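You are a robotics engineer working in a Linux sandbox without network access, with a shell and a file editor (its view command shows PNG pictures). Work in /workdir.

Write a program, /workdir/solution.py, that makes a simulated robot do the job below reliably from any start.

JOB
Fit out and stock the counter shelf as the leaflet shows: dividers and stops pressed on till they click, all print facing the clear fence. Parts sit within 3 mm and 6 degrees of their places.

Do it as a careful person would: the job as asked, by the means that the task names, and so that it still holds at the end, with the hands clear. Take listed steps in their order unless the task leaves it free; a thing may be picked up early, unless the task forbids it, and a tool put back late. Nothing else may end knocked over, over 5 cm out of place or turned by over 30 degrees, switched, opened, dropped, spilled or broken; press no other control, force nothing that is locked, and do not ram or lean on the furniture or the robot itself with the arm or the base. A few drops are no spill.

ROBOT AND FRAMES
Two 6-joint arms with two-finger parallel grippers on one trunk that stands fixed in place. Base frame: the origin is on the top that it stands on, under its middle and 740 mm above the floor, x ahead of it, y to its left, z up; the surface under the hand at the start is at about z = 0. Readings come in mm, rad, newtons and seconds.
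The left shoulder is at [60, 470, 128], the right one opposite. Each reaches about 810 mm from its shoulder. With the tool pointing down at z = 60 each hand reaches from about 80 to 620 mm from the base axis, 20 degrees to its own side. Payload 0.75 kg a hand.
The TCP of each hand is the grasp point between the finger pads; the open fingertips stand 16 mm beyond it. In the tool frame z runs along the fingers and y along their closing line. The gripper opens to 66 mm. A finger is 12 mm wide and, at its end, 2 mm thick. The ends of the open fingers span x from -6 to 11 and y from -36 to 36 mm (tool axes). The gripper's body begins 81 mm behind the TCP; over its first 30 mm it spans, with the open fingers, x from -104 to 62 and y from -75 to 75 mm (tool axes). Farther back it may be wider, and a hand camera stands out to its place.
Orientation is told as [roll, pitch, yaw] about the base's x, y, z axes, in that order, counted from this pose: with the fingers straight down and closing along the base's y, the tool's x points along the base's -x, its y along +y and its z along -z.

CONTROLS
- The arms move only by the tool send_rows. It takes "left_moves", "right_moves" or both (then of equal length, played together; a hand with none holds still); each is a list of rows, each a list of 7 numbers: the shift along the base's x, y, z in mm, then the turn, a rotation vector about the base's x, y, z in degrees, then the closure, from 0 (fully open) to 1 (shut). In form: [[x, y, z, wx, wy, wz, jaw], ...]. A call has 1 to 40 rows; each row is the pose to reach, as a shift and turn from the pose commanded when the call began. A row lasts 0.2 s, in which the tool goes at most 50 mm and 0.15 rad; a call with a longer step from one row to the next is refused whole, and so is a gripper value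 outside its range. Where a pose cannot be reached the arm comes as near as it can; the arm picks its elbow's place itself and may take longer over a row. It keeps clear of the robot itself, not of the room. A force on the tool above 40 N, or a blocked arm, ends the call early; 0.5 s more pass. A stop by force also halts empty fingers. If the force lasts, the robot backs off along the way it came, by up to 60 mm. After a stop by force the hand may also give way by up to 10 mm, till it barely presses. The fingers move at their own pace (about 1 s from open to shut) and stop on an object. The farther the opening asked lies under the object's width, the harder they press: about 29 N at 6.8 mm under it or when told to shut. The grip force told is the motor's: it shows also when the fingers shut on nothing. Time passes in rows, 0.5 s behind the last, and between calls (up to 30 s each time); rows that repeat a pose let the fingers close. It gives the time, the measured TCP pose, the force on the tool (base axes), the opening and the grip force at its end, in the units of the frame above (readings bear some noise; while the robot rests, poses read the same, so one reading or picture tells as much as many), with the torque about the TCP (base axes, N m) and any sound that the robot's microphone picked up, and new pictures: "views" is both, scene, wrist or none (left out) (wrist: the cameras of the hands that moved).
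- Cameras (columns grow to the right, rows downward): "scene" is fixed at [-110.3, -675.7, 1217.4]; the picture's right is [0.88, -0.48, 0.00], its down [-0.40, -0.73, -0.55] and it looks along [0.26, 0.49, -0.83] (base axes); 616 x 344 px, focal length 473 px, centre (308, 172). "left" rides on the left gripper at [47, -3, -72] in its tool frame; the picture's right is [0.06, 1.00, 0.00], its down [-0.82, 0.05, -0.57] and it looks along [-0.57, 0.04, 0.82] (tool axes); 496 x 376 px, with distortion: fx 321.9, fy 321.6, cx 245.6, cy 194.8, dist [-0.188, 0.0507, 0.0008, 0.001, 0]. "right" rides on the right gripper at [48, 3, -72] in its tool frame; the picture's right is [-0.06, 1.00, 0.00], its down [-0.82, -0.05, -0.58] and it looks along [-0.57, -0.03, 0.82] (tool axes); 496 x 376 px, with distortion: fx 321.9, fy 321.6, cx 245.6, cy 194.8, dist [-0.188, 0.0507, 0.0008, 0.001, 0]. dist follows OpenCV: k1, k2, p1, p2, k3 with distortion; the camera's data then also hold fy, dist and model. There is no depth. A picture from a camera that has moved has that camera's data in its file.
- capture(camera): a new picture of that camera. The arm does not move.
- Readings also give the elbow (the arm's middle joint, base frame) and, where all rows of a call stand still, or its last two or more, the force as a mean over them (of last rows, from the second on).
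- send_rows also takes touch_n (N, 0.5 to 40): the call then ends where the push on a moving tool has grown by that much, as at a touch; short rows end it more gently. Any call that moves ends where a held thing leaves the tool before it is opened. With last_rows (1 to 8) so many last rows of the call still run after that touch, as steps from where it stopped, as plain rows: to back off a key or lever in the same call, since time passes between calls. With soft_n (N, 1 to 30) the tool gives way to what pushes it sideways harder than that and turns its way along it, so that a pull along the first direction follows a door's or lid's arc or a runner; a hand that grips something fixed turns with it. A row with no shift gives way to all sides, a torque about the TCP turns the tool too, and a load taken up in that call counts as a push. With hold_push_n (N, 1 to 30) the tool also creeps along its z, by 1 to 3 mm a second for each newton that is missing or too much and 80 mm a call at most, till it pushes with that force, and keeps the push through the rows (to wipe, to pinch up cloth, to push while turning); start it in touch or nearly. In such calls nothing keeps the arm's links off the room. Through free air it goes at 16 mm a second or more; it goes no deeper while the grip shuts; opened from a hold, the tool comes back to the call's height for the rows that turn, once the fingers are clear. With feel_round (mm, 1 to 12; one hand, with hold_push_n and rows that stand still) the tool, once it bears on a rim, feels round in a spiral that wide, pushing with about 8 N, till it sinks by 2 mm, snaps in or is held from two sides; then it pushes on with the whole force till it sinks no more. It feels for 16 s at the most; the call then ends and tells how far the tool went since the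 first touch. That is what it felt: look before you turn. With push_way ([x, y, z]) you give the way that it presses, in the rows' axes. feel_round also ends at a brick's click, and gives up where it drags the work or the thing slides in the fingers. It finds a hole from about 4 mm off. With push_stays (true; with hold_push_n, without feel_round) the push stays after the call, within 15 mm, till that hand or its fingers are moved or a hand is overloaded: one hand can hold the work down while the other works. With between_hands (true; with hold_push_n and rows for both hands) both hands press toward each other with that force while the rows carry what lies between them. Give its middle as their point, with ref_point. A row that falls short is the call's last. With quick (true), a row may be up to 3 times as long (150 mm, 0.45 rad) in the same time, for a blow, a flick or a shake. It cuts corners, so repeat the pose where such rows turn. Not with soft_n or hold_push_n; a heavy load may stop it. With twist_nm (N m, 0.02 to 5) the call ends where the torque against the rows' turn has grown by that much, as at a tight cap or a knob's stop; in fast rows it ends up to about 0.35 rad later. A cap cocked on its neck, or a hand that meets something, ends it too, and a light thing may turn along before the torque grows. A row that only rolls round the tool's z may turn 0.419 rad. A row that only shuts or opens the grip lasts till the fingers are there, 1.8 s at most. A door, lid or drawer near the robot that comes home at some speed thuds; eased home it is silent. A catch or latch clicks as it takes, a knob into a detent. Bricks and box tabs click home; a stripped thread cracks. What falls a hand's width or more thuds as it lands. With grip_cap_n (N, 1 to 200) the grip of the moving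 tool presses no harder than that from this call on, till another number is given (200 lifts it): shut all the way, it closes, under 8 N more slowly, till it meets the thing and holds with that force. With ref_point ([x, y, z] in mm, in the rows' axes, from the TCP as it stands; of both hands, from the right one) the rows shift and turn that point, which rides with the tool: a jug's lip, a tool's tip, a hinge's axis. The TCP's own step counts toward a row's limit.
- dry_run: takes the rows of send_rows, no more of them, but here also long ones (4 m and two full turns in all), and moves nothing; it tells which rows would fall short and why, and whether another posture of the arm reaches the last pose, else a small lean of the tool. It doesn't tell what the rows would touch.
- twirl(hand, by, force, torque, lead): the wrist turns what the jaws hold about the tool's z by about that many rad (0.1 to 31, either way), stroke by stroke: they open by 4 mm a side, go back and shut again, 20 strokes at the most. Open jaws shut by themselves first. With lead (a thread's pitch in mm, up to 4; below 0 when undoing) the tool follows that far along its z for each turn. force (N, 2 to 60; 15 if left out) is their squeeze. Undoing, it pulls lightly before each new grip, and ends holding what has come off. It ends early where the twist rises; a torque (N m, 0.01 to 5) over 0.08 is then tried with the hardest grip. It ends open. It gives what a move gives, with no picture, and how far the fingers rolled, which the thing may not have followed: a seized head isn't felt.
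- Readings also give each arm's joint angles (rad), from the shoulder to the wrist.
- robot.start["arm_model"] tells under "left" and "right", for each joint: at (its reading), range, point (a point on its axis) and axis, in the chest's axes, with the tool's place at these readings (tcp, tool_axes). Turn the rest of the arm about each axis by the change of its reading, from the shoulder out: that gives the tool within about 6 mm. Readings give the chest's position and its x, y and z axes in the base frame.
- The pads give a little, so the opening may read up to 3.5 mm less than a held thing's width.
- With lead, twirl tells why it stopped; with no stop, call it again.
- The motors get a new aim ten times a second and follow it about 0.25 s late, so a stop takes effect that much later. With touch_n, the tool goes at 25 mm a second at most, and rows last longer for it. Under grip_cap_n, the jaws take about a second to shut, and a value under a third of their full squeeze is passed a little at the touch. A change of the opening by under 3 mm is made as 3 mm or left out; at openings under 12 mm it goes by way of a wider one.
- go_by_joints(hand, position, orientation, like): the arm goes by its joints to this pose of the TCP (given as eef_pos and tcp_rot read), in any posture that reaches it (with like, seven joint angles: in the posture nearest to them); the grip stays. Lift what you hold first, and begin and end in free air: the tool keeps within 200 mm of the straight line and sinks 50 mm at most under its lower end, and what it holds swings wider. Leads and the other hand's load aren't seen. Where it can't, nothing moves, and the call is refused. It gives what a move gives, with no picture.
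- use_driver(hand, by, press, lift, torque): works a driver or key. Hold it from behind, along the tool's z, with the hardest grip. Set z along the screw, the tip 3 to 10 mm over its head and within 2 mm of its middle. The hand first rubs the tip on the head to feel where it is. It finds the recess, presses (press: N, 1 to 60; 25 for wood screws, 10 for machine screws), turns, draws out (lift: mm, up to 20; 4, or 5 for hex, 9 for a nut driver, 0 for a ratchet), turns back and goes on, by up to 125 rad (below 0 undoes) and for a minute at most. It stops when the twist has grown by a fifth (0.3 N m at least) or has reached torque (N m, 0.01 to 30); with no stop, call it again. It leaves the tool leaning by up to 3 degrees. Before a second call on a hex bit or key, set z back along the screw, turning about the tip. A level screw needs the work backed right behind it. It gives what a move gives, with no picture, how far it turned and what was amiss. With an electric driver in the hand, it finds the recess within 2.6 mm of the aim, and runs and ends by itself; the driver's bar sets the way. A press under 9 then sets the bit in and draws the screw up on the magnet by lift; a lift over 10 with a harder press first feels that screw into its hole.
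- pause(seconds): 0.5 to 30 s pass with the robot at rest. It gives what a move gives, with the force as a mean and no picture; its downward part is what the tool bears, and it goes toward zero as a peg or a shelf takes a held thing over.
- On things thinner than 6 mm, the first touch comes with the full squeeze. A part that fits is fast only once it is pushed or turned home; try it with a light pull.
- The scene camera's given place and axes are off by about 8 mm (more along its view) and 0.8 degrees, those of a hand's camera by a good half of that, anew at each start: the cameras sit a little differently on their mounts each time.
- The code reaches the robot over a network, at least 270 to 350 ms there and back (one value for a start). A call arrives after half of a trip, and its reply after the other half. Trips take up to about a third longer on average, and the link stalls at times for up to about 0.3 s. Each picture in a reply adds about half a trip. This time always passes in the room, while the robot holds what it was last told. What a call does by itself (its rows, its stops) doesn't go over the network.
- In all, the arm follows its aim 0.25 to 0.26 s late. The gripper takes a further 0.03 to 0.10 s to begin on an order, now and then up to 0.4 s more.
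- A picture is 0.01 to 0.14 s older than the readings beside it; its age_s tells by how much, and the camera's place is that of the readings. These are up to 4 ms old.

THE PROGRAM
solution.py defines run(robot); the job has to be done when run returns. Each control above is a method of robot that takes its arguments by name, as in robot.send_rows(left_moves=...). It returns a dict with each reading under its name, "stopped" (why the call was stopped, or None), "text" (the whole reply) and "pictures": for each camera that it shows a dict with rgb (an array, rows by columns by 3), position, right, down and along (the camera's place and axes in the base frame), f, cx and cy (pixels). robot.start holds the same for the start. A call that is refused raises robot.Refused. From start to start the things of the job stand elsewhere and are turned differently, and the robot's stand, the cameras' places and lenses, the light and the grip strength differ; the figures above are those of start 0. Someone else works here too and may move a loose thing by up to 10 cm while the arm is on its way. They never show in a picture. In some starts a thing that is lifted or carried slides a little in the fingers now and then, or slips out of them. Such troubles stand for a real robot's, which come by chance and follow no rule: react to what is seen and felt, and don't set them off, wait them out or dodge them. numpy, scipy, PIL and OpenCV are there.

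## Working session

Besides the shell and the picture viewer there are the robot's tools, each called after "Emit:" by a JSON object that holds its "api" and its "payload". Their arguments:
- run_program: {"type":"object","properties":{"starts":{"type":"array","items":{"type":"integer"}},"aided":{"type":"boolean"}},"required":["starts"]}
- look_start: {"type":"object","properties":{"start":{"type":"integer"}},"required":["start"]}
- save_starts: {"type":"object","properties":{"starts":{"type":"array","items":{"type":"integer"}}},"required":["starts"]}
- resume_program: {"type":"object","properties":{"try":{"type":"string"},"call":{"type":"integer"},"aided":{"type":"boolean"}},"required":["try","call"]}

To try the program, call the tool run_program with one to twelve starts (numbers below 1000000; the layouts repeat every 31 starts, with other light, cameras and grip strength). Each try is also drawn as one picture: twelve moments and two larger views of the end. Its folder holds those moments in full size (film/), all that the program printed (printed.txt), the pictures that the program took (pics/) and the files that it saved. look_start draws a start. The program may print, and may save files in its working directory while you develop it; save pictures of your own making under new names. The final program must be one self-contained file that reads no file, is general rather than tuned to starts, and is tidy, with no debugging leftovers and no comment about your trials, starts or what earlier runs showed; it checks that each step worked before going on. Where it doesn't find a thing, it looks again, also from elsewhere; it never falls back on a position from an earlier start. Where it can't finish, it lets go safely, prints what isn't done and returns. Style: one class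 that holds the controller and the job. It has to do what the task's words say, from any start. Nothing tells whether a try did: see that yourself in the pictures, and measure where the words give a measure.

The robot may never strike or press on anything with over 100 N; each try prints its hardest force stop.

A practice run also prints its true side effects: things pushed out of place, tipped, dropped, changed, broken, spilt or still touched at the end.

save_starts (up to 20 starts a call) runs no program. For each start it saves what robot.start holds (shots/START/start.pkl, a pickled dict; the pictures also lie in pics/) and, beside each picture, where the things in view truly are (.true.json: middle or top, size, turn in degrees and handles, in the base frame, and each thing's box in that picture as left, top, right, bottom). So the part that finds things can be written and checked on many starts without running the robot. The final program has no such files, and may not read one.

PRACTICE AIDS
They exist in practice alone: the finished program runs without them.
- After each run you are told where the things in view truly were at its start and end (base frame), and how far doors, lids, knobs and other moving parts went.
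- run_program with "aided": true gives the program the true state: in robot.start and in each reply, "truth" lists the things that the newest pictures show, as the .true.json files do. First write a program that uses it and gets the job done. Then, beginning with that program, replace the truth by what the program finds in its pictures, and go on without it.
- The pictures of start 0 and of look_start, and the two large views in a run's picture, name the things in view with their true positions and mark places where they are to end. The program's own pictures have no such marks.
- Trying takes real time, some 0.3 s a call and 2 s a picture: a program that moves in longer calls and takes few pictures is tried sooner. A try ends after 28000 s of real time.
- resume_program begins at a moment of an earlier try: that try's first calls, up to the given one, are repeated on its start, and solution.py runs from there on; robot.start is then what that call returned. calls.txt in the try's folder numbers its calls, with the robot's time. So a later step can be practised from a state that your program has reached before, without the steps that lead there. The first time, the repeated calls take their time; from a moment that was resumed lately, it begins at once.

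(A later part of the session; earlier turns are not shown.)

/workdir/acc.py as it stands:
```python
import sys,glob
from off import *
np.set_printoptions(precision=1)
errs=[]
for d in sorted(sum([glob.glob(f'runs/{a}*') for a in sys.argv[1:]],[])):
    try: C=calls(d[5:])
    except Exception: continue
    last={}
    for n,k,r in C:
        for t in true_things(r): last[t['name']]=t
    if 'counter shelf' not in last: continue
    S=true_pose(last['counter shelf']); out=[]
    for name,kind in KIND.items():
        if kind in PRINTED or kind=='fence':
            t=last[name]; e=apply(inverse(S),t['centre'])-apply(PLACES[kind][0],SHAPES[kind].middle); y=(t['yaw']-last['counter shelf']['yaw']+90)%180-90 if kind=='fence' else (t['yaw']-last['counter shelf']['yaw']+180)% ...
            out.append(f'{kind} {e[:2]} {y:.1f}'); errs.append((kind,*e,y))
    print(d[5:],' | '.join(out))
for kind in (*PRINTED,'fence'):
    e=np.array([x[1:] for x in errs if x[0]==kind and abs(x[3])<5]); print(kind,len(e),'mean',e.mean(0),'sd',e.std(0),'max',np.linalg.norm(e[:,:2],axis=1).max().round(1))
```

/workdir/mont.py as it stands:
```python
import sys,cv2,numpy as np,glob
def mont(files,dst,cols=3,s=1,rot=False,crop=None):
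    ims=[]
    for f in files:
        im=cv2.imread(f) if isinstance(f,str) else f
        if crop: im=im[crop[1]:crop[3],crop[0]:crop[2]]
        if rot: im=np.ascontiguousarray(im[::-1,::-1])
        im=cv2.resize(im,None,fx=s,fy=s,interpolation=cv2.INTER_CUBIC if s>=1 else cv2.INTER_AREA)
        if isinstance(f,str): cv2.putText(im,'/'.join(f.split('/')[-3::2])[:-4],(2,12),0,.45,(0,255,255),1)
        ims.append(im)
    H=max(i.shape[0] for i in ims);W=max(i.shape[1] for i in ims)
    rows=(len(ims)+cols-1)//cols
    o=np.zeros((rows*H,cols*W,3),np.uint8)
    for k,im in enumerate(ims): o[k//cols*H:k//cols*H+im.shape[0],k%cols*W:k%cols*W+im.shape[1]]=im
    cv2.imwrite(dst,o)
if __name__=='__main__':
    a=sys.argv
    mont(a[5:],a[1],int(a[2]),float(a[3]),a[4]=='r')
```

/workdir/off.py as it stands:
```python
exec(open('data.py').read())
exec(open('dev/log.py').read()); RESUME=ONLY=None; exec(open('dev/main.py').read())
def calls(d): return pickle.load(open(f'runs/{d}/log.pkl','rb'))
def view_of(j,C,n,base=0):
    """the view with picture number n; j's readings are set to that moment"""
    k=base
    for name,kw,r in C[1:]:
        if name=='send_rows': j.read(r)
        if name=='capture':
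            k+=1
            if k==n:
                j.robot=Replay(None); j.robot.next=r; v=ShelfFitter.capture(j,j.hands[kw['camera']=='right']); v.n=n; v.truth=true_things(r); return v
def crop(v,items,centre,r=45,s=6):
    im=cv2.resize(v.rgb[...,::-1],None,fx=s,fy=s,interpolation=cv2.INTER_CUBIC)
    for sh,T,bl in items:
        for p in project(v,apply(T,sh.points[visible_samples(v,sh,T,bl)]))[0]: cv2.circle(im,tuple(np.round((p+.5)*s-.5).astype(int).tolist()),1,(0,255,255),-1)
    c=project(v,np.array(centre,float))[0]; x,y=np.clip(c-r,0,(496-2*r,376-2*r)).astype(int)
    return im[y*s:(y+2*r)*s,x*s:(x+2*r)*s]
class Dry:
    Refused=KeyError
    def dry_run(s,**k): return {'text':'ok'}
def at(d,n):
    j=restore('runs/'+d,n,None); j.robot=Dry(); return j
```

Emit:
{"api": "run_program", "payload": {"starts": [147,148,149,150,151,152,153,154,155,156,157,158], "aided": true}}

```text
start 147: the program ran to its end; ended at 1392 s after 731 calls; force stops 0; side effects: none; picture: runs/055_start147/film.png
truly, at the start (base frame, mm): counter shelf middle [229.0, 72.0, 19.0], turned -89.0 degrees; front fence middle [387.0, -144.0, 25.0], turned -90.0 degrees; header board middle [435.0, -143.0, 76.0], turned -90.0 degrees; dish bar pack middle [262.0, -145.0, 34.0], turned -48.0 degrees; freshener pack middle [47.0, -201.0, 45.0], turned -157.0 degrees; rose soap pack middle [250.0, -297.0, 38.0], turned 142.0 degrees; lane divider middle [188.0, 263.0, 28.0], turned -92.0 degrees; lane divider middle [334.0, 266.0, 28.0], turned -108.0 degrees; lane divider middle [311.0, 335.0, 28.0], turned -70.0 degrees; lane divider middle [245.0, 430.0, 28.0], turned -83.0 degrees; back stop middle [428.0, 42.0, 6.0], turned -11.0 degrees; back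 stop middle [363.0, 157.0, 6.0], turned 89.0 degrees; back stop middle [435.0, 254.0, 6.0], turned -120.0 degrees; panel holder middle [411.0, -143.0, 13.0], turned -90.0 degrees; counter shelf leaflet middle [608.0, 94.0, 133.0], turned -91.0 degrees; figure three tile middle [345.0, 543.0, 35.0], turned -90.0 degrees
truly, at the end (base frame, mm): counter shelf middle [229.0, 72.0, 19.0], turned -89.0 degrees; front fence middle [165.0, 71.0, 35.0], turned -89.0 degrees; header board middle [295.0, 72.0, 86.0], turned -89.0 degrees; dish bar pack middle [193.0, 149.0, 52.0], turned -89.0 degrees; freshener pack middle [194.0, 62.0, 63.0], turned -89.0 degrees; rose soap pack middle [197.0, -17.0, 56.0], turned -89.0 degrees; lane divider middle [231.0, -61.0, 46.0], turned -89.0 degrees; lane divider middle [227.0, 205.0, 46.0], turned 91.0 degrees; lane divider middle [229.0, 96.0, 46.0], turned -89.0 degrees; lane divider middle [230.0, 28.0, 46.0], turned -89.0 degrees; back stop middle [230.0, 62.0, 39.0], turned -88.0 degrees; back stop middle [229.0, 151.0, 39.0], turned 91.0 degrees; back stop middle [231.0, -17.0, 39.0], turned -89.0 degrees; figure three tile middle [345.0, 543.0, 35.0], turned -90.0 degrees; figure one tile middle [345.0, 591.0, 35.0], turned -90.0 degrees; figure four tile middle [275.0, 567.0, 35.0], turned -90.0 degrees
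The shelf is fitted out and stocked.

start 148: the program ran to its end; ended at 1519 s after 726 calls; force stops 0; side effects: none; picture: runs/055_start148/film.png
truly, at the start (base frame, mm): counter shelf middle [260.0, -50.0, 19.0], turned -90.0 degrees; front fence middle [407.0, -268.0, 25.0], turned -81.0 degrees; header board middle [454.0, -261.0, 76.0], turned -81.0 degrees; dish bar pack middle [21.0, -132.0, 34.0], turned -118.0 degrees; freshener pack middle [331.0, -354.0, 45.0], turned 87.0 degrees; rose soap pack middle [258.0, -442.0, 38.0], turned -3.0 degrees; lane divider middle [151.0, 143.0, 28.0], turned -106.0 degrees; lane divider middle [207.0, 204.0, 28.0], turned -92.0 degrees; lane divider middle [309.0, 247.0, 28.0], turned -91.0 degrees; lane divider middle [299.0, 169.0, 28.0], turned -95.0 degrees; back stop middle [445.0, -46.0, 6.0], turned 136.0 degrees; back stop middle [414.0, 258.0, 6.0], turned -1.0 degrees; back stop middle [399.0, 85.0, 6.0], turned 17.0 degrees; figure three tile middle [345.0, 443.0, 35.0], turned -90.0 degrees; panel holder middle [431.0, -265.0, 13.0], turned -81.0 degrees; figure four tile middle [275.0, 467.0, 35.0], turned -90.0 degrees
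truly, at the end (base frame, mm): counter shelf middle [260.0, -50.0, 19.0], turned -90.0 degrees; front fence middle [196.0, -50.0, 35.0], turned -90.0 degrees; header board middle [326.0, -50.0, 86.0], turned -90.0 degrees; dish bar pack middle [228.0, 30.0, 52.0], turned -90.0 degrees; freshener pack middle [227.0, -60.0, 63.0], turned -90.0 degrees; rose soap pack middle [227.0, -138.0, 56.0], turned -90.0 degrees; lane divider middle [260.0, -26.0, 46.0], turned 90.0 degrees; lane divider middle [260.0, 83.0, 46.0], turned 90.0 degrees; lane divider middle [260.0, -183.0, 46.0], turned 90.0 degrees; lane divider middle [260.0, -94.0, 46.0], turned 90.0 degrees; back stop middle [261.0, 29.0, 39.0], turned -90.0 degrees; back stop middle [261.0, -60.0, 39.0], turned -90.0 degrees; figure nine tile middle [345.0, 539.0, 35.0], turned -90.0 degrees; figure one tile middle [345.0, 491.0, 35.0], turned -90.0 degrees; figure five tile middle [275.0, 515.0, 35.0], turned -90.0 degrees; rupee tile middle [275.0, 563.0, 35.0], turned -90.0 degrees
Trouble: the green is not where it was.
The shelf is fitted out and stocked.

start 149: the program ran to its end; ended at 1388 s after 809 calls; force stops 0; side effects: none; picture: runs/055_start149/film.png
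truly, at the start (base frame, mm): counter shelf middle [310.0, -100.0, 19.0], turned -90.0 degrees; front fence middle [475.0, -332.0, 25.0], turned -92.0 degrees; header board middle [523.0, -334.0, 76.0], turned -92.0 degrees; dish bar pack middle [115.0, -185.0, 34.0], turned 62.0 degrees; freshener pack middle [167.0, -320.0, 45.0], turned 151.0 degrees; rose soap pack middle [336.0, -375.0, 38.0], turned 39.0 degrees; lane divider middle [386.0, 79.0, 28.0], turned -93.0 degrees; lane divider middle [183.0, 158.0, 28.0], turned -90.0 degrees; lane divider middle [350.0, 140.0, 28.0], turned -82.0 degrees; lane divider middle [224.0, 224.0, 28.0], turned -83.0 degrees; back stop middle [164.0, 286.0, 6.0], turned -92.0 degrees; back stop middle [142.0, -86.0, 6.0], turned -81.0 degrees; back stop middle [333.0, 315.0, 6.0], turned 13.0 degrees; figure three tile middle [395.0, 393.0, 35.0], turned -90.0 degrees; figure four tile middle [325.0, 417.0, 35.0], turned -90.0 degrees; figure one tile middle [395.0, 441.0, 35.0], turned -90.0 degrees
truly, at the end (base frame, mm): counter shelf middle [310.0, -100.0, 19.0], turned -90.0 degrees; front fence middle [246.0, -99.0, 35.0], turned -90.0 degrees; header board middle [376.0, -100.0, 86.0], turned -90.0 degrees; dish bar pack middle [277.0, -22.0, 52.0], turned -90.0 degrees; freshener pack middle [277.0, -109.0, 63.0], turned -90.0 degrees; rose soap pack middle [277.0, -188.0, 56.0], turned -90.0 degrees; lane divider middle [310.0, -233.0, 46.0], turned 90.0 degrees; lane divider middle [310.0, 33.0, 46.0], turned -90.0 degrees; lane divider middle [310.0, -144.0, 46.0], turned -90.0 degrees; lane divider middle [310.0, -76.0, 46.0], turned -90.0 degrees; back stop middle [311.0, -21.0, 39.0], turned -90.0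 degrees; rupee tile middle [325.0, 513.0, 35.0], turned -90.0 degrees; figure five tile middle [325.0, 465.0, 35.0], turned -90.0 degrees; figure nine tile middle [395.0, 489.0, 35.0], turned -90.0 degrees; figure one tile middle [395.0, 441.0, 35.0], turned -90.0 degrees; figure holder middle [360.0, 465.0, 8.0], turned -90.0 degrees
The shelf is fitted out and stocked.

start 150: the program ran to its end; ended at 1417 s after 822 calls; force stops 0; side effects: none; picture: runs/055_start150/film.png
truly, at the start (base frame, mm): counter shelf middle [213.0, -37.0, 19.0], turned -69.0 degrees; front fence middle [417.0, -248.0, 25.0], turned -94.0 degrees; header board middle [465.0, -251.0, 76.0], turned -94.0 degrees; dish bar pack middle [285.0, -290.0, 34.0], turned -120.0 degrees; freshener pack middle [213.0, -451.0, 45.0], turned -105.0 degrees; rose soap pack middle [137.0, -267.0, 38.0], turned 174.0 degrees; lane divider middle [218.0, 159.0, 28.0], turned -82.0 degrees; lane divider middle [364.0, 202.0, 28.0], turned -56.0 degrees; lane divider middle [212.0, 211.0, 28.0], turned -89.0 degrees; lane divider middle [363.0, 310.0, 28.0], turned -89.0 degrees; back stop middle [431.0, -56.0, 6.0], turned -74.0 degrees; back stop middle [255.0, 358.0, 6.0], turned -59.0 degrees; back stop middle [412.0, 52.0, 6.0], turned 58.0 degrees; counter shelf leaflet middle [603.0, 70.0, 133.0], turned -90.0 degrees; figure three tile middle [345.0, 443.0, 35.0], turned -90.0 degrees; panel holder middle [441.0, -249.0, 13.0], turned -94.0 degrees
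truly, at the end (base frame, mm): counter shelf middle [213.0, -37.0, 19.0], turned -69.0 degrees; front fence middle [154.0, -60.0, 35.0], turned -69.0 degrees; header board middle [274.0, -13.0, 86.0], turned -69.0 degrees; dish bar pack middle [154.0, 25.0, 52.0], turned -68.0 degrees; freshener pack middle [187.0, -59.0, 63.0], turned -69.0 degrees; rose soap pack middle [215.0, -130.0, 56.0], turned -69.0 degrees; lane divider middle [204.0, -14.0, 46.0], turned -68.0 degrees; lane divider middle [165.0, 87.0, 46.0], turned -69.0 degrees; lane divider middle [261.0, -161.0, 46.0], turned -69.0 degrees; lane divider middle [229.0, -78.0, 46.0], turned -69.0 degrees; back stop middle [185.0, 36.0, 39.0], turned -68.0 degrees; back stop middle [217.0, -46.0, 39.0], turned -68.0 degrees; figure nine tile middle [345.0, 539.0, 35.0], turned -90.0 degrees; figure one tile middle [345.0, 491.0, 35.0], turned -90.0 degrees; figure five tile middle [275.0, 515.0, 35.0], turned -90.0 degrees; rupee tile middle [275.0, 563.0, 35.0], turned -90.0 degrees
The shelf is fitted out and stocked.

start 151: the program ran to its end; ended at 1654 s after 875 calls; force stops 0; side effects: none; picture: runs/055_start151/film.png
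truly, at the start (base frame, mm): counter shelf middle [310.0, -100.0, 19.0], turned -90.0 degrees; front fence middle [457.0, -249.0, 25.0], turned -89.0 degrees; header board middle [505.0, -248.0, 76.0], turned -89.0 degrees; dish bar pack middle [278.0, -311.0, 34.0], turned -172.0 degrees; freshener pack middle [151.0, -249.0, 45.0], turned -161.0 degrees; rose soap pack middle [215.0, -398.0, 38.0], turned 116.0 degrees; lane divider middle [222.0, 91.0, 28.0], turned -87.0 degrees; lane divider middle [391.0, 98.0, 28.0], turned -101.0 degrees; lane divider middle [312.0, 164.0, 28.0], turned -67.0 degrees; lane divider middle [177.0, 245.0, 28.0], turned -82.0 degrees; back stop middle [435.0, 40.0, 6.0], turned 81.0 degrees; back stop middle [155.0, -4.0, 6.0], turned 11.0 degrees; back stop middle [415.0, 206.0, 6.0], turned 26.0 degrees; panel holder middle [481.0, -248.0, 13.0], turned -89.0 degrees; figure three tile middle [395.0, 393.0, 35.0], turned -90.0 degrees; figure four tile middle [325.0, 417.0, 35.0], turned -90.0 degrees
truly, at the end (base frame, mm): counter shelf middle [310.0, -100.0, 19.0], turned -90.0 degrees; front fence middle [246.0, -99.0, 35.0], turned -90.0 degrees; header board middle [374.0, -100.0, 86.0], turned -90.0 degrees; dish bar pack middle [277.0, -21.0, 52.0], turned -90.0 degrees; freshener pack middle [277.0, -109.0, 63.0], turned -90.0 degrees; rose soap pack middle [278.0, -188.0, 56.0], turned -89.0 degrees; lane divider middle [310.0, -76.0, 46.0], turned 90.0 degrees; lane divider middle [310.0, -144.0, 46.0], turned 90.0 degrees; lane divider middle [310.0, -233.0, 46.0], turned -90.0 degrees; lane divider middle [310.0, 33.0, 46.0], turned -90.0 degrees; back stop middle [311.0, -21.0, 39.0], turned -90.0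 degrees; back stop middle [311.0, -110.0, 39.0], turned -90.0 degrees; rupee tile middle [325.0, 513.0, 35.0], turned -90.0 degrees; figure five tile middle [325.0, 465.0, 35.0], turned -90.0 degrees; figure seven tile middle [395.0, 537.0, 35.0], turned -90.0 degrees; figure nine tile middle [395.0, 489.0, 35.0], turned -90.0 degrees
The shelf is fitted out and stocked.

start 152: the program ran to its end; ended at 1515 s after 872 calls; force stops 0; side effects: none; picture: runs/055_start152/film.png
truly, at the start (base frame, mm): counter shelf middle [236.0, -50.0, 19.0], turned -12.0 degrees; front fence middle [454.0, -246.0, 25.0], turned -88.0 degrees; header board middle [502.0, -244.0, 76.0], turned -88.0 degrees; dish bar pack middle [294.0, -414.0, 34.0], turned -110.0 degrees; freshener pack middle [462.0, 31.0, 45.0], turned -51.0 degrees; rose soap pack middle [320.0, -263.0, 38.0], turned 36.0 degrees; lane divider middle [252.0, 106.0, 28.0], turned -65.0 degrees; lane divider middle [283.0, 199.0, 28.0], turned -80.0 degrees; lane divider middle [420.0, 242.0, 28.0], turned -82.0 degrees; lane divider middle [201.0, 301.0, 28.0], turned -76.0 degrees; back stop middle [453.0, 182.0, 6.0], turned 153.0 degrees; back stop middle [396.0, 312.0, 6.0], turned 102.0 degrees; back stop middle [309.0, 326.0, 6.0], turned -99.0 degrees; panel holder middle [478.0, -245.0, 13.0], turned -88.0 degrees; figure three tile middle [395.0, 443.0, 35.0], turned -90.0 degrees; figure four tile middle [325.0, 467.0, 35.0], turned -90.0 degrees
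truly, at the end (base frame, mm): counter shelf middle [282.0, -38.0, 19.0], turned -12.0 degrees; front fence middle [269.0, -101.0, 35.0], turned -12.0 degrees; header board middle [296.0, 27.0, 86.0], turned -12.0 degrees; dish bar pack middle [198.0, -54.0, 52.0], turned -12.0 degrees; freshener pack middle [284.0, -71.0, 63.0], turned -12.0 degrees; rose soap pack middle [362.0, -88.0, 56.0], turned -12.0 degrees; lane divider middle [152.0, -10.0, 46.0], turned -12.0 degrees; lane divider middle [412.0, -66.0, 46.0], turned -12.0 degrees; back stop middle [369.0, -56.0, 39.0], turned -12.0 degrees; figure five tile middle [325.0, 515.0, 35.0], turned -90.0 degrees; rupee tile middle [325.0, 563.0, 35.0], turned -90.0 degrees; figure four tile middle [325.0, 467.0, 35.0], turned -90.0 degrees; figure nine tile middle [395.0, 539.0, 35.0], turned -90.0 degrees; figure one tile middle [395.0, 491.0, 35.0], turned -90.0 degrees; figure seven tile middle [395.0, 587.0, 35.0], turned -90.0 degrees; figure three tile middle [395.0, 443.0, 35.0], turned -90.0 degrees
Trouble: the fence was not lifted.
Trouble: the shelf is not where it was.
The shelf is fitted out and stocked.

start 153: the program ran to its end; ended at 1543 s after 887 calls; force stops 0; side effects: none; picture: runs/055_start153/film.png
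truly, at the start (base frame, mm): counter shelf middle [255.0, 9.0, 19.0], turned 75.0 degrees; front fence middle [402.0, -154.0, 25.0], turned -90.0 degrees; header board middle [450.0, -154.0, 76.0], turned -90.0 degrees; dish bar pack middle [1.0, -147.0, 34.0], turned 22.0 degrees; freshener pack middle [298.0, -330.0, 45.0], turned -107.0 degrees; rose soap pack middle [254.0, -230.0, 38.0], turned 71.0 degrees; lane divider middle [266.0, 255.0, 28.0], turned -90.0 degrees; lane divider middle [133.0, 281.0, 28.0], turned -84.0 degrees; lane divider middle [279.0, 334.0, 28.0], turned -104.0 degrees; lane divider middle [308.0, 404.0, 28.0], turned -87.0 degrees; back stop middle [176.0, 227.0, 6.0], turned -169.0 degrees; back stop middle [215.0, 398.0, 6.0], turned 81.0 degrees; back stop middle [478.0, 386.0, 6.0], turned -136.0 degrees; panel holder middle [426.0, -154.0, 13.0], turned -90.0 degrees; figure three tile middle [345.0, 543.0, 35.0], turned -90.0 degrees; figure four tile middle [275.0, 567.0, 35.0], turned -90.0 degrees
truly, at the end (base frame, mm): counter shelf middle [255.0, 9.0, 19.0], turned 75.0 degrees; front fence middle [316.0, -8.0, 35.0], turned -105.0 degrees; header board middle [191.0, 26.0, 86.0], turned 75.0 degrees; dish bar pack middle [265.0, -75.0, 52.0], turned 75.0 degrees; freshener pack middle [289.0, 10.0, 63.0], turned 75.0 degrees; rose soap pack middle [310.0, 86.0, 56.0], turned 75.0 degrees; lane divider middle [220.0, -119.0, 46.0], turned -105.0 degrees; lane divider middle [249.0, -14.0, 46.0], turned 75.0 degrees; lane divider middle [290.0, 137.0, 46.0], turned -105.0 degrees; lane divider middle [267.0, 52.0, 46.0], turned 75.0 degrees; back stop middle [257.0, 19.0, 39.0], turned 75.0 degrees; back stop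 middle [233.0, -67.0, 39.0], turned 75.0 degrees; figure three tile middle [345.0, 543.0, 35.0], turned -90.0 degrees; figure four tile middle [275.0, 567.0, 35.0], turned -90.0 degrees; figure one tile middle [345.0, 591.0, 35.0], turned -90.0 degrees; figure nine tile middle [345.0, 639.0, 35.0], turned -90.0 degrees
Trouble: the left hand has not got through.
The shelf is fitted out and stocked.

start 154: the program ran to its end; ended at 1556 s after 921 calls; force stops 0; side effects: none; picture: runs/055_start154/film.png
truly, at the start (base frame, mm): counter shelf middle [225.0, 56.0, 19.0], turned -142.0 degrees; front fence middle [459.0, -162.0, 25.0], turned -94.0 degrees; header board middle [507.0, -165.0, 76.0], turned -94.0 degrees; dish bar pack middle [387.0, -253.0, 34.0], turned -74.0 degrees; freshener pack middle [243.0, -255.0, 45.0], turned -29.0 degrees; rose soap pack middle [176.0, -356.0, 38.0], turned -148.0 degrees; lane divider middle [341.0, 239.0, 28.0], turned -87.0 degrees; lane divider middle [306.0, 287.0, 28.0], turned -102.0 degrees; lane divider middle [341.0, 335.0, 28.0], turned -93.0 degrees; lane divider middle [289.0, 421.0, 28.0], turned -122.0 degrees; back stop middle [133.0, 328.0, 6.0], turned 73.0 degrees; back stop middle [492.0, 156.0, 6.0], turned -32.0 degrees; back stop middle [183.0, 255.0, 6.0], turned -104.0 degrees; panel holder middle [483.0, -163.0, 13.0], turned -94.0 degrees; figure three tile middle [395.0, 543.0, 35.0], turned -90.0 degrees; figure four tile middle [325.0, 567.0, 35.0], turned -90.0 degrees
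truly, at the end (base frame, mm): counter shelf middle [225.0, 56.0, 19.0], turned -142.0 degrees; front fence middle [186.0, 107.0, 35.0], turned -142.0 degrees; header board middle [266.0, 4.0, 86.0], turned -142.0 degrees; dish bar pack middle [267.0, 130.0, 52.0], turned -142.0 degrees; freshener pack middle [198.0, 76.0, 63.0], turned -141.0 degrees; rose soap pack middle [134.0, 28.0, 56.0], turned -143.0 degrees; lane divider middle [120.0, -25.0, 46.0], turned 38.0 degrees; lane divider middle [330.0, 137.0, 46.0], turned 37.0 degrees; lane divider middle [190.0, 29.0, 46.0], turned 38.0 degrees; lane divider middle [244.0, 71.0, 46.0], turned -142.0 degrees; back stop middle [288.0, 104.0, 39.0], turned -142.0 degrees; back stop middle [155.0, 1.0, 39.0], turned -142.0 degrees; back stop middle [218.0, 49.0, 39.0], turned 38.0 degrees; figure four tile middle [325.0, 567.0, 35.0], turned -90.0 degrees; figure three tile middle [395.0, 543.0, 35.0], turned -90.0 degrees; figure five tile middle [325.0, 615.0, 35.0], turned -90.0 degrees
The shelf is fitted out and stocked.

start 155: the program ran to its end; ended at 1337 s after 760 calls; force stops 0; side effects: none; picture: runs/055_start155/film.png
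truly, at the start (base frame, mm): counter shelf middle [260.0, -50.0, 19.0], turned -90.0 degrees; front fence middle [407.0, -239.0, 25.0], turned -90.0 degrees; header board middle [455.0, -239.0, 76.0], turned -90.0 degrees; dish bar pack middle [192.0, -293.0, 34.0], turned -169.0 degrees; freshener pack middle [212.0, -371.0, 45.0], turned 14.0 degrees; rose soap pack middle [554.0, -263.0, 38.0], turned 72.0 degrees; lane divider middle [239.0, 160.0, 28.0], turned -88.0 degrees; lane divider middle [186.0, 199.0, 28.0], turned -84.0 degrees; lane divider middle [222.0, 258.0, 28.0], turned -93.0 degrees; lane divider middle [192.0, 328.0, 28.0], turned -96.0 degrees; back stop middle [117.0, 92.0, 6.0], turned -137.0 degrees; back stop middle [328.0, 119.0, 7.0], turned 0.0 degrees; back stop middle [387.0, 283.0, 6.0], turned -18.0 degrees; figure three tile middle [345.0, 443.0, 35.0], turned -90.0 degrees; figure one tile middle [345.0, 491.0, 35.0], turned -90.0 degrees; figure four tile middle [275.0, 467.0, 35.0], turned -90.0 degrees
truly, at the end (base frame, mm): counter shelf middle [260.0, -50.0, 19.0], turned -90.0 degrees; front fence middle [196.0, -50.0, 35.0], turned -90.0 degrees; header board middle [326.0, -50.0, 86.0], turned -90.0 degrees; dish bar pack middle [228.0, 29.0, 52.0], turned -90.0 degrees; freshener pack middle [228.0, -59.0, 63.0], turned -90.0 degrees; rose soap pack middle [228.0, -138.0, 56.0], turned -90.0 degrees; lane divider middle [260.0, -94.0, 46.0], turned 90.0 degrees; lane divider middle [260.0, 83.0, 46.0], turned -90.0 degrees; lane divider middle [260.0, -183.0, 46.0], turned 90.0 degrees; lane divider middle [260.0, -26.0, 46.0], turned 90.0 degrees; figure nine tile middle [345.0, 539.0, 35.0], turned -90.0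 degrees; figure one tile middle [345.0, 491.0, 35.0], turned -90.0 degrees; figure five tile middle [275.0, 515.0, 35.0], turned -90.0 degrees; rupee tile middle [275.0, 563.0, 35.0], turned -90.0 degrees; figure four tile middle [275.0, 467.0, 35.0], turned -90.0 degrees; figure seven tile middle [345.0, 587.0, 35.0], turned -90.0 degrees
The shelf is fitted out and stocked.

start 156: the program ran to its end; ended at 1270 s after 573 calls; force stops 0; side effects: none; picture: runs/055_start156/film.png
truly, at the start (base frame, mm): counter shelf middle [289.0, -5.0, 19.0], turned 87.0 degrees; front fence middle [460.0, -142.0, 25.0], turned -89.0 degrees; header board middle [508.0, -141.0, 76.0], turned -89.0 degrees; dish bar pack middle [43.0, -153.0, 34.0], turned 173.0 degrees; freshener pack middle [310.0, -240.0, 45.0], turned -66.0 degrees; rose soap pack middle [153.0, -308.0, 38.0], turned 97.0 degrees; lane divider middle [362.0, 202.0, 28.0], turned -106.0 degrees; lane divider middle [284.0, 254.0, 28.0], turned -93.0 degrees; lane divider middle [295.0, 305.0, 28.0], turned -94.0 degrees; lane divider middle [289.0, 360.0, 28.0], turned -104.0 degrees; back stop middle [112.0, 105.0, 6.0], turned -43.0 degrees; back stop middle [490.0, 307.0, 6.0], turned -57.0 degrees; back stop middle [195.0, 440.0, 6.0], turned -44.0 degrees; figure three tile middle [395.0, 493.0, 35.0], turned -90.0 degrees; figure four tile middle [325.0, 517.0, 35.0], turned -90.0 degrees; panel holder middle [484.0, -142.0, 13.0], turned -89.0 degrees
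truly, at the end (base frame, mm): counter shelf middle [289.0, -5.0, 19.0], turned 87.0 degrees; front fence middle [460.0, -142.0, 25.0], turned -89.0 degrees; header board middle [508.0, -141.0, 76.0], turned -89.0 degrees; dish bar pack middle [43.0, -153.0, 34.0], turned 173.0 degrees; freshener pack middle [310.0, -240.0, 45.0], turned -66.0 degrees; rose soap pack middle [153.0, -308.0, 38.0], turned 97.0 degrees; lane divider middle [296.0, 128.0, 46.0], turned -93.0 degrees; lane divider middle [287.0, -49.0, 48.0], turned -51.0 degrees; lane divider middle [295.0, 305.0, 28.0], turned -94.0 degrees; lane divider middle [289.0, 360.0, 28.0], turned -104.0 degrees; back stop middle [293.0, 84.0, 39.0], turned 87.0 degrees; back stop middle [284.0, -83.0, 39.0], turned 88.0 degrees; back stop middle [289.0, 5.0, 39.0], turned 88.0 degrees; figure four tile middle [325.0, 517.0, 35.0], turned -90.0 degrees; figure five tile middle [325.0, 565.0, 35.0], turned -90.0 degrees; figure three tile middle [395.0, 493.0, 35.0], turned -90.0 degrees
Trouble: the left hand has not got through.
Trouble: the left hand has not got through.
Trouble: there is no way to bring the divider to its place.
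Trouble: there is no way to bring the divider to its place.
Trouble: there is no way to bring the divider to its place.
Trouble: there is no way to bring the divider to its place.
Trouble: there is no way to bring the divider to its place.
Trouble: there is no way to bring the divider to its place.
Trouble: there is no way to bring the divider to its place.
Trouble: there is no way to bring the divider to its place.
Trouble: there is no way to bring the divider to its place.
Trouble: there is no way to bring the divider to its place.
Not done: 3 x divider, 1 x fence, 1 x green, 1 x blue, 1 x red, 1 x header.

start 157: the program ran to its end; ended at 2041 s after 1148 calls; force stops 0; side effects: none; picture: runs/055_start157/film.png
truly, at the start (base frame, mm): counter shelf middle [141.0, -244.0, 19.0], turned 126.0 degrees; front fence middle [410.0, -440.0, 25.0], turned -90.0 degrees; header board middle [458.0, -440.0, 76.0], turned -90.0 degrees; dish bar pack middle [564.0, -466.0, 34.0], turned 36.0 degrees; freshener pack middle [289.0, -472.0, 45.0], turned 51.0 degrees; rose soap pack middle [195.0, -598.0, 38.0], turned 4.0 degrees; lane divider middle [193.0, -33.0, 28.0], turned -89.0 degrees; lane divider middle [249.0, 5.0, 28.0], turned -97.0 degrees; lane divider middle [286.0, 47.0, 28.0], turned -96.0 degrees; lane divider middle [269.0, 123.0, 28.0], turned -107.0 degrees; back stop middle [334.0, -54.0, 6.0], turned -159.0 degrees; back stop middle [410.0, -229.0, 6.0], turned 75.0 degrees; back stop middle [426.0, -133.0, 6.0], turned 108.0 degrees; top bar middle [435.0, 355.0, 13.0], turned -90.0 degrees; offer sign leaflet middle [604.0, 510.0, 133.0], turned -90.0 degrees; figure one tile middle [345.0, 291.0, 35.0],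 turned -90.0 degrees
truly, at the end (base frame, mm): counter shelf middle [141.0, -244.0, 19.0], turned 126.0 degrees; front fence middle [193.0, -207.0, 35.0], turned -54.0 degrees; header board middle [87.0, -282.0, 86.0], turned 126.0 degrees; dish bar pack middle [212.0, -290.0, 52.0], turned 126.0 degrees; freshener pack middle [162.0, -216.0, 63.0], turned 126.0 degrees; rose soap pack middle [116.0, -153.0, 56.0], turned 126.0 degrees; lane divider middle [63.0, -136.0, 46.0], turned -54.0 degrees; lane divider middle [219.0, -352.0, 46.0], turned 126.0 degrees; lane divider middle [115.0, -208.0, 46.0], turned 126.0 degrees; lane divider middle [155.0, -264.0, 46.0], turned -54.0 degrees; back stop middle [89.0, -172.0, 39.0], turned -53.0 degrees; back stop middle [186.0, -308.0, 39.0], turned 125.0 degrees; back stop middle [135.0, -236.0, 39.0], turned 125.0 degrees; panel holder middle [433.0, -440.0, 13.0], turned -90.0 degrees; offer sign leaflet middle [604.0, 510.0, 133.0], turned -90.0 degrees; figure one tile middle [345.0, 291.0, 35.0], turned -90.0 degrees
Trouble: the divider is not where it was.
Trouble: the header does not go home.
The shelf is fitted out and stocked.

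start 158: the program ran to its end; ended at 816 s after 242 calls; force stops 0; side effects: none; picture: runs/055_start158/film.png
truly, at the start (base frame, mm): counter shelf middle [215.0, -2.0, 19.0], turned 106.0 degrees; front fence middle [463.0, -202.0, 25.0], turned -91.0 degrees; header board middle [511.0, -204.0, 76.0], turned -91.0 degrees; dish bar pack middle [350.0, -260.0, 34.0], turned -67.0 degrees; freshener pack middle [232.0, -332.0, 45.0], turned 79.0 degrees; rose soap pack middle [144.0, -255.0, 38.0], turned -106.0 degrees; lane divider middle [201.0, 193.0, 28.0], turned -79.0 degrees; lane divider middle [352.0, 216.0, 28.0], turned -110.0 degrees; lane divider middle [171.0, 242.0, 28.0], turned -98.0 degrees; lane divider middle [232.0, 335.0, 28.0], turned -77.0 degrees; back stop middle [442.0, 329.0, 6.0], turned -147.0 degrees; back stop middle [420.0, 90.0, 6.0], turned 14.0 degrees; back stop middle [405.0, -67.0, 6.0], turned -159.0 degrees; panel holder middle [487.0, -203.0, 13.0], turned -91.0 degrees; counter shelf leaflet middle [648.0, 138.0, 133.0], turned -89.0 degrees; figure three tile middle [395.0, 493.0, 35.0], turned -90.0 degrees
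truly, at the end (base frame, mm): counter shelf middle [215.0, -2.0, 19.0], turned 106.0 degrees; front fence middle [463.0, -202.0, 25.0], turned -91.0 degrees; header board middle [511.0, -204.0, 76.0], turned -91.0 degrees; dish bar pack middle [350.0, -260.0, 34.0], turned -67.0 degrees; freshener pack middle [232.0, -332.0, 45.0], turned 79.0 degrees; rose soap pack middle [144.0, -255.0, 38.0], turned -106.0 degrees; lane divider middle [201.0, 193.0, 28.0], turned -79.0 degrees; lane divider middle [352.0, 216.0, 28.0], turned -110.0 degrees; lane divider middle [171.0, 242.0, 28.0], turned -98.0 degrees; lane divider middle [232.0, 335.0, 28.0], turned -77.0 degrees; back stop middle [442.0, 329.0, 6.0], turned -147.0 degrees; back stop middle [420.0, 90.0, 6.0], turned 14.0 degrees; back stop middle [182.0, 112.0, 38.0], turned -75.0 degrees; figure four tile middle [325.0, 517.0, 35.0], turned -90.0 degrees; figure five tile middle [325.0, 565.0, 35.0], turned -90.0 degrees; figure one tile middle [395.0, 541.0, 35.0], turned -90.0 degrees
Trouble: the place of the stop is blocked.
Trouble: there is no way to bring the stop to its place.
Trouble: there is no way to bring the stop to its place.
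Trouble: there is no way to bring the stop to its place.
Trouble: there is no way to bring the stop to its place.
Trouble: there is no way to bring the stop to its place.
Trouble: there is no way to bring the stop to its place.
Trouble: there is no way to bring the stop to its place.
Trouble: there is no way to bring the stop to its place.
Trouble: there is no way to bring the stop to its place.
Trouble: there is no way to bring the stop to its place.
Trouble: there is no way to bring the stop to its place.
Not done: 3 x stop, 4 x divider, 1 x fence, 1 x green, 1 x blue, 1 x red, 1 x header.
```

```bash
cd /workdir; python3 acc.py 055 | tail -5; tail -n +1 runs/055_start156/say.txt | awk '/^== divider/{c++} c>=2' | cut -c1-200 | head -50; echo; awk '/^== stop/{c++} c>=1' runs/055_start158/say.txt | cut -c1-200 | head -30
```

```text
green 10 mean [-0.2  0.   0.1  0.1] sd [0.6 1.1 0.  0.3] max 2.4
blue 10 mean [-0.5 -0.4  0.1  0.1] sd [0.7 0.9 0.  0.3] max 2.7
red 10 mean [-0.5 -0.3  0.6  0. ] sd [0.4 0.8 0.  0.4] max 1.6
header 10 mean [ 0.1 -1.   0.5  0. ] sd [0.5 0.7 0.  0. ] max 2.8
fence 10 mean [-0.3  0.2 -0.   0. ] sd [0.5 0.3 0.  0. ] max 1.0
== divider #428
plan(divider) -> way(20.5 leftg(x-38 c8.5) > rightg(x0 c4.0) meet)
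pick_up(left divider g(x-38 c8.5)) #428 t655 r646
  refit divider v78l 0.81/206 [-2.9  0.1 -2.7] [0.1 0.2 0.1] 
  refit divider v79l 0.72/203 [ 1.3 -0.2  0.3] [-0.  0.  0.] 
hand_over(left ?) #439 t693 r657
  send left False stopped in row 8 (left hand): the held thing left the tool; the commanded pose is now the measured one thud [-0.7  1.5 -1.3]  #440
  TROUBLE the left hand has not got through
recover() #440 t696 r659
  search_again(divider) #440 t696 r659
    register(view80 shelf) -> True 0.69/299
    register(view81 shelf) -> True 0.70/739
    register(view82 shelf) -> True 0.76/965
    hunt hunt80.pkl divider [290.6 181.9   0. ] 62s [([325.0, 183.0, 6.0], 96, np.float64(0.74), 610), ([325.0, 183.0, 6.0], 96, np.float64(0.74), 610), ([325.0, 183.0, 6.0], 96, np.float64(0.74), 610
    refit divider v83l 0.66/235 [-0.5 -0.4 -1.7] [ 0.1 -0.5 -0.2] 
  search_again() -> True
== divider #449
plan(divider) -> way(8.0 leftg(x0 c0.0) > rightg(x0 c0.0) meet)
pick_up(left divider g(x0 c0.0)) #449 t740 r754
  refit divider v84l 0.93/122 [-0.2  0.3  1.4] [0.3 0.1 0.2] 
  refit divider v85l 0.93/119 [ 0.1 -0.  -0. ] [ 0.3 -0.   0. ] 
hand_over(left ?) #458 t757 r761
  send left False stopped in row 11 (left hand): the held thing left the tool; the commanded pose is now the measured one thud [ 1.  -0.4  1.5]  #459
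  TROUBLE the left hand has not got through
recover() #459 t760 r763
  search_again(divider) #459 t760 r763
    register(view86 shelf) -> True 0.55/1095
    register(view87 shelf) -> True 0.57/1448
    register(view88 shelf) -> True 0.63/1746
    hunt hunt86.pkl divider [306.3  22.1   0. ] 60s [([285.0, -48.0, 48.0], 48, np.float64(0.61), 512), ([287.0, -44.0, 52.0], 54, np.float64(0.42), 493), ([287.0, -46.0, 49.0], 49, np.float64(0.4), 5
    refit divider v89l 0.59/239 [-0.1  2.7  0.3] [-0.  -0.1  0.2] 
  search_again() -> True
== divider #470
  TROUBLE there is no way to bring the divider to its place
recover() #470 t802 r857
  search_again(divider) #470 t802 r857
    register(view90 shelf) -> True 0.62/957
    register(view91 shelf) -> True 0.58/1392
    register(view92 shelf) -> True 0.65/1503
    hunt hunt90.pkl divider [297.4 -18.9   0. ] 53s [([285.0, -48.0, 48.0], 48, np.float64(0.61), 650), ([285.0, -48.0, 48.0], 48, np.float64(0.61), 650)] TRUE [([296.0, 128.0, 46.0], 0), ([287.0, -49
    refit divider v93l 0.60/239 [0.  3.  0.5] [-0.3  0.2 -0.2] 
  search_again() -> True
== divider #480
  TROUBLE there is no way to bring the divider to its place
recover() #480 t847 r942
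  search_again(divider) #480 t847 r942
    register(view94 shelf) -> True 0.58/929
    register(view95 shelf) -> True 0.63/1432
    register(view96 shelf) -> True 0.54/1369
    hunt hunt94.pkl divider [284.6 -45.2   0. ] 56s [([285.0, -48.0, 48.0], 48, np.float64(0.61), 657), ([285.0, -48.0, 48.0], 49, np.float64(0.56), 660), ([285.0, -48.0, 49.0], 46, np.float64(0.5), 7

== stop #112
plan(stop) -> way(8.4 rightg(x0 c0.4) > leftg(x0 c0.0) meet)
pick_up(right stop g(x0 c0.4)) #112 t298 r348
  refit stop v52r 0.88/97 [-0.2 -0.5  0.4] [-0.2 -0.3  0.4] 
  refit stop v53r 0.85/99 [-0.2  0.2  0. ] [-0.2 -0.2 -0.1] 
hand_over(right ?) #123 t328 r357
  refit stop v54r 0.82/89 [ 0.1 -1.3  2.3] [-0.9  0.1  0.1] 
  refit stop v55l 0.57/111 [1.5 1.7 0.7] [ 1.3  0.8 -0.3] 
  refit stop v56l 0.58/102 [0.1 0.3 0.1] [-0.4 -0.2  0.6] 
insert(left [89  1 18]) #138 t359 r370
  refit shelf v57l 0.66/285 [0.9 0.1 1. ] [ 0.1  0.3 -0. ] 
  refit stop v57l 0.48/91 [ 0.2 -0.7 -0.9] [-1.5  0.8 -0.6] 
  measure None [93.2  0.2 81.2] [ -0.5   1.3 179.6] true [92.4 -0.5 79. ] yaw -180 tilt 2
  send left False stopped in row 5 (left hand): the held thing left the tool; the commanded pose is now the measured one None [ 0.8 -0.1  1.8]  #141
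  glide 1 [-1.9  1.  17.9] yaw 0.18 F [ 0.8 -0.1  1.8]
  TROUBLE the place of the stop is blocked
recover() #141 t367 r376
  search_again(stop) #143 t370 r377
    register(view58 shelf) -> True 0.72/650
    register(view59 shelf) -> True 0.64/1311
    register(view60 shelf) -> True 0.70/1179
    hunt hunt58.pkl stop [213.2  64.3   0. ] 35s [([180.0, 112.0, 40.0], 76, np.float64(0.68), 454), ([180.0, 112.0, 40.0], 76, np.float64(0.68), 454), ([180.0, 112.0, 40.0], 76, np.float64(0.68), 455
    refit stop v61l 0.52/183 [ 0.6 -2.8  1.6] [-1.3 -0.3  0.6] 
  search_again() -> True
== stop #152
  TROUBLE there is no way to bring the stop to its place
recover() #152 t410 r435
  search_again(stop) #152 t410 r435
    register(view62 shelf) -> True 0.71/535
    register(view63 shelf) -> True 0.63/988
```

```bash
cd /workdir; python3 mont.py v/m.png 3 1 0 runs/055_start156/v89.jpg runs/055_start156/v93.jpg runs/055_start156/pics/*087*.png runs/055_start158/v61.jpg runs/055_start158/pics/*059*.png runs/055_start158/pics/*060*.png; ls runs/055_start156/pics | head -3; cat src/c_xhunt.py
```

```text
000_left.json
000_left.png
000_right.json


# ---------------------------------------------------------------- the hunt for a thing that may lie in any way

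DIRECTIONS = np.arange(8) * np.pi / 8
STRAY = 110.0
ASKEW = np.array([5, 5, 5, .08, .08, .08])
CHANCE = np.random.default_rng(0)


def line_strength(view, way):
    """How sharp an edge runs this way through each pixel, and which pixels lie on an edge's crest."""
    along = np.array([np.cos(way), np.sin(way)])
    x, y = np.meshgrid(*[np.arange(-7, 8)] * 2)
    kernel = np.exp(-.5 * ((x * along[0] + y * along[1]) / 3.5) ** 2 - .5 * ((y * along[0] - x * along[1]) / .6) ** 2)
    du, dv = slopes(view)
    rise = np.float32(dv * along[0] - du * along[1])
    size = np.sqrt((cv2.filter2D(rise - cv2.GaussianBlur(rise, (0, 0), 3), -1, kernel / kernel.sum()) ** 2).mean(2))
    plain = (cv2.filter2D(rise, -1, kernel) ** 2).mean(2)
    beside = [np.roll(plain, (round(side * along[0]), round(-side * along[1])), (0, 1)) for side in (1.2, -1.2)]
    return size, (plain >= np.maximum(*beside)) & (plain > (.8 * size * kernel.sum()) ** 2)


def wooden(view):
    return cv2.morphologyEx(coloured(view, 'holder'), cv2.MORPH_CLOSE, np.ones((5, 5)))


def strange_edges(view, known, colour):
    """For each direction, each pixel's distance from an edge that runs that way and is none of a known thing."""
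    explained = np.uint8(view.covered | (cv2.erode(wooden(view), np.ones((5, 5))) > 0))
    fitting = cv2.dilate(cv2.erode(coloured(view, colour), np.ones((3, 3))), np.ones((7, 7))) > 0 if colour else True
    for shape, T, blockers in known:
        index = visible_samples(view, shape, T, blockers)
        ends = [project(view, apply(T, shape.points[index] + s * shape.tangents[index]))[0] for s in (-3, 3)]
        cv2.polylines(explained, list(np.int32(np.round(np.stack(ends, 1)))), False, 1, 4)
    sizes, ridges = map(np.array, zip(*[line_strength(view, way) for way in DIRECTIONS]))
    least = np.maximum(.8 * sizes.max(0), max(.004, 3.8 * np.median(sizes[:, explained == 0])))
    return np.array([cv2.distanceTransform(np.uint8(~edges), cv2.DIST_L2, 3)
                     for edges in ridges & (sizes > least) & (explained == 0) & fitting])


def edge_gains(distances, width):
    """How much nearer to an edge each pixel lies than its surroundings do."""
    near = np.exp(-.5 * np.minimum(distances / width, 9) ** 2)
    gains = np.array([each - cv2.GaussianBlur(each, (0, 0), 10 + 2 * width) for each in near])
    gains[:, [0, -1]] = gains[:, :, [0, -1]] = 0
    return gains


def edge_scores(views, gains, rows, R, p):
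    """For many poses at once: what the edge samples gain in the views."""
    scores = np.zeros(len(p))
    for part in np.array_split(np.arange(len(p)), 1 + len(p) // 500):
        points, tangents = [rows[:, k:k + 3] @ R[part].transpose(0, 2, 1) for k in (0, 3)]
        points += p[part, None]
        for view, gain in zip(views, gains):
            eyes = np.einsum('ij,ijk->ik', view.pose[:3, 3] - p[part], R[part])
            facing = np.maximum(*[eyes @ rows[:, k:k + 3].T - (rows[:, :3] * rows[:, k:k + 3]).sum(1) for k in (6, 9)])
            pixels = project(view, points)[0]
            along = project(view, points + tangents)[0] - pixels
            way = np.int32(np.arctan2(along[..., 1], along[..., 0]) / DIRECTIONS[1] + 16.5) % len(DIRECTIONS)
            u, v = np.int32(np.clip(pixels + .5, 0, np.array(gain.shape[:0:-1]) - 1)).transpose(2, 0, 1)
            scores[part] += (gain[way, v, u] * (facing > 0)).sum(1)
    return scores


def cells_round(spot, size):
    """Places on the table round the spot, and the odds that a thing has strayed to each."""
    cells = plan_cells(spot - 2.5 * STRAY, spot + 2.5 * STRAY + 1, 0, size).reshape(-1, 3)
    odds = np.exp(-.5 * (np.linalg.norm(cells - spot, axis=1) / STRAY) ** 2)
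    return cells, odds / odds.sum()


def shows_wood(views, kind, T):
    """Whether the holder's colour fills most of the place that a part at this pose would cover."""
    points = apply(T, CHANCE.uniform(SHAPES[kind].low, SHAPES[kind].high, (80, 3)))
    shown = [sample(wooden(view), project(view, points)[0])[in_sight(view, points)] for view in views]
    return np.concatenate(shown + [[0]]).mean() > .65


def scattered_poses(kind, spot, solids, raised, count):
    """Turns and middles of a thing round the spot: at rest on the table, or raised and aslant near the solids."""
    (cells, odds), shape = cells_round(spot, 8), SHAPES[kind]
    middles, axes, halves = box_parts(solids)
    way = np.einsum('ijk,jkl->ijl', (cells[:, None] - middles) * (1, 1, 0), axes)
    beside = (np.abs(way) < halves + .4 * norm(shape.high - shape.low)).all(2)
    heights = np.minimum((beside * (middles[:, 2] + halves[:, 2])).max(1), 75) * raised
    odds = odds * (1e-6 + (heights > 0))
    index, rests = CHANCE.choice(len(cells), count, p=odds / odds.sum()), CHANCE.choice(RESTS[kind], count)
    slants = CHANCE.normal(size=(count, 3)) * (.3, .3, 0) * raised * CHANCE.random((count, 1))
    R = (Rotation.from_rotvec(slants) * Rotation.from_rotvec(CHANCE.uniform(0, 2 * np.pi, (count, 1)) * UP)).as_matrix()
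    z = rests[:, 2, :3] @ shape.middle + rests[:, 2, 3] + heights[index] * CHANCE.random(count)
    return R @ rests[:, :3, :3], cells[index] + z[:, None] * UP


def climb(kind, views, distances, R, p, raised):
    """Lets the best of the poses climb by random moves to ones that lie better on the edges; the best come first."""
    shape = SHAPES[kind]
    rows = shape.rows[np.linspace(0, len(shape.rows) - 1, 60).astype(int)]
    rows[:, :3] -= shape.middle
    freedom = np.array([1, 1, raised, raised, raised, 1]) * np.repeat([1.3, 3.2 / (shape.high - shape.low).max()], 3)
    for width, keep, tries in ((6, 1000, 1), (6, 700, 12), (5, 400, 16), (4, 200, 24), (3, 120, 30), (2, 100, 40)):
        gains = [edge_gains(each, width) for each in distances]
        for _ in range(1 + 2 * (tries > 1)):
            moves = CHANCE.normal(size=(len(p) * tries, 6)) * CHANCE.random((len(p) * tries, 1)) * width * freedom
            moves[::tries] = 0
            R = Rotation.from_rotvec(moves[:, 3:]).as_matrix() @ np.repeat(R, tries, 0)
            p = np.repeat(p, tries, 0) + moves[:, :3]
            scores = edge_scores(views, gains, rows, R, p).reshape(-1, tries)
            best = np.argsort(-scores.max(1))[:keep]
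            R, p = R[best * tries + scores.argmax(1)[best]], p[best * tries + scores.argmax(1)[best]]
    return [pose(turned, middle) @ shift(*-shape.middle) for turned, middle in zip(R, p)]


def hunt(kind, shape, views, spot, known, solids):
    """Fits of a thing that stands or lies anyhow round the spot, by the edges that nothing else explains."""
    def borne(T, slack):
        return abs(min(lowest(T @ shape.solids), clearance(T @ shape.solids, solids))) < slack

    distances, fits = [strange_edges(view, known, shape.colour) for view in views], []
    for raised in (False, True)[:1 + (kind in PLACES)]:
        tried = []
        for T in climb(kind, views, distances, *scattered_poses(kind, spot, solids, raised, 100000), raised):
            if len(tried) < 10 and borne(T, 10) and all(norm(difference(T, other) * POSE_WEIGHTS) > 12 for other in tried):
                tried.append(T)
                frame = shift(*apply(T, SHAPES[kind].middle))
                fit = fit_shape(views, shape, T, frame, ASKEW if raised else RESTING, (5, 3, 2), solids)
                fit.worth = fit.score * fit.count ** .3 * (1 - .05 * raised)
                if borne(fit.pose, 4.5) and (kind == 'holder' or not shows_wood(views, kind, fit.pose)):
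                    fits.append(fit)
    return sorted(fits, key=lambda fit: -fit.worth)[ WARN:0@0.022] global loadsave.cpp:275 findDecoder imread_('runs/055_start158/pics/*059*.png'): can't open/read file: check file path/integrity
Traceback (most recent call last):
  File "/workdir/mont.py", line 18, in <module>
    mont(a[5:],a[1],int(a[2]),float(a[3]),a[4]=='r')
    ~~~~^^^^^^^^^^^^^^^^^^^^^^^^^^^^^^^^^^^^^^^^^^^^
  File "/workdir/mont.py", line 8, in mont
    im=cv2.resize(im,None,fx=s,fy=s,interpolation=cv2.INTER_CUBIC if s>=1 else cv2.INTER_AREA)
cv2.error: OpenCV(4.12.0) /io/opencv/modules/imgproc/src/resize.cpp:4208: error: (-215:Assertion failed) !ssize.empty() in function 'resize'
```

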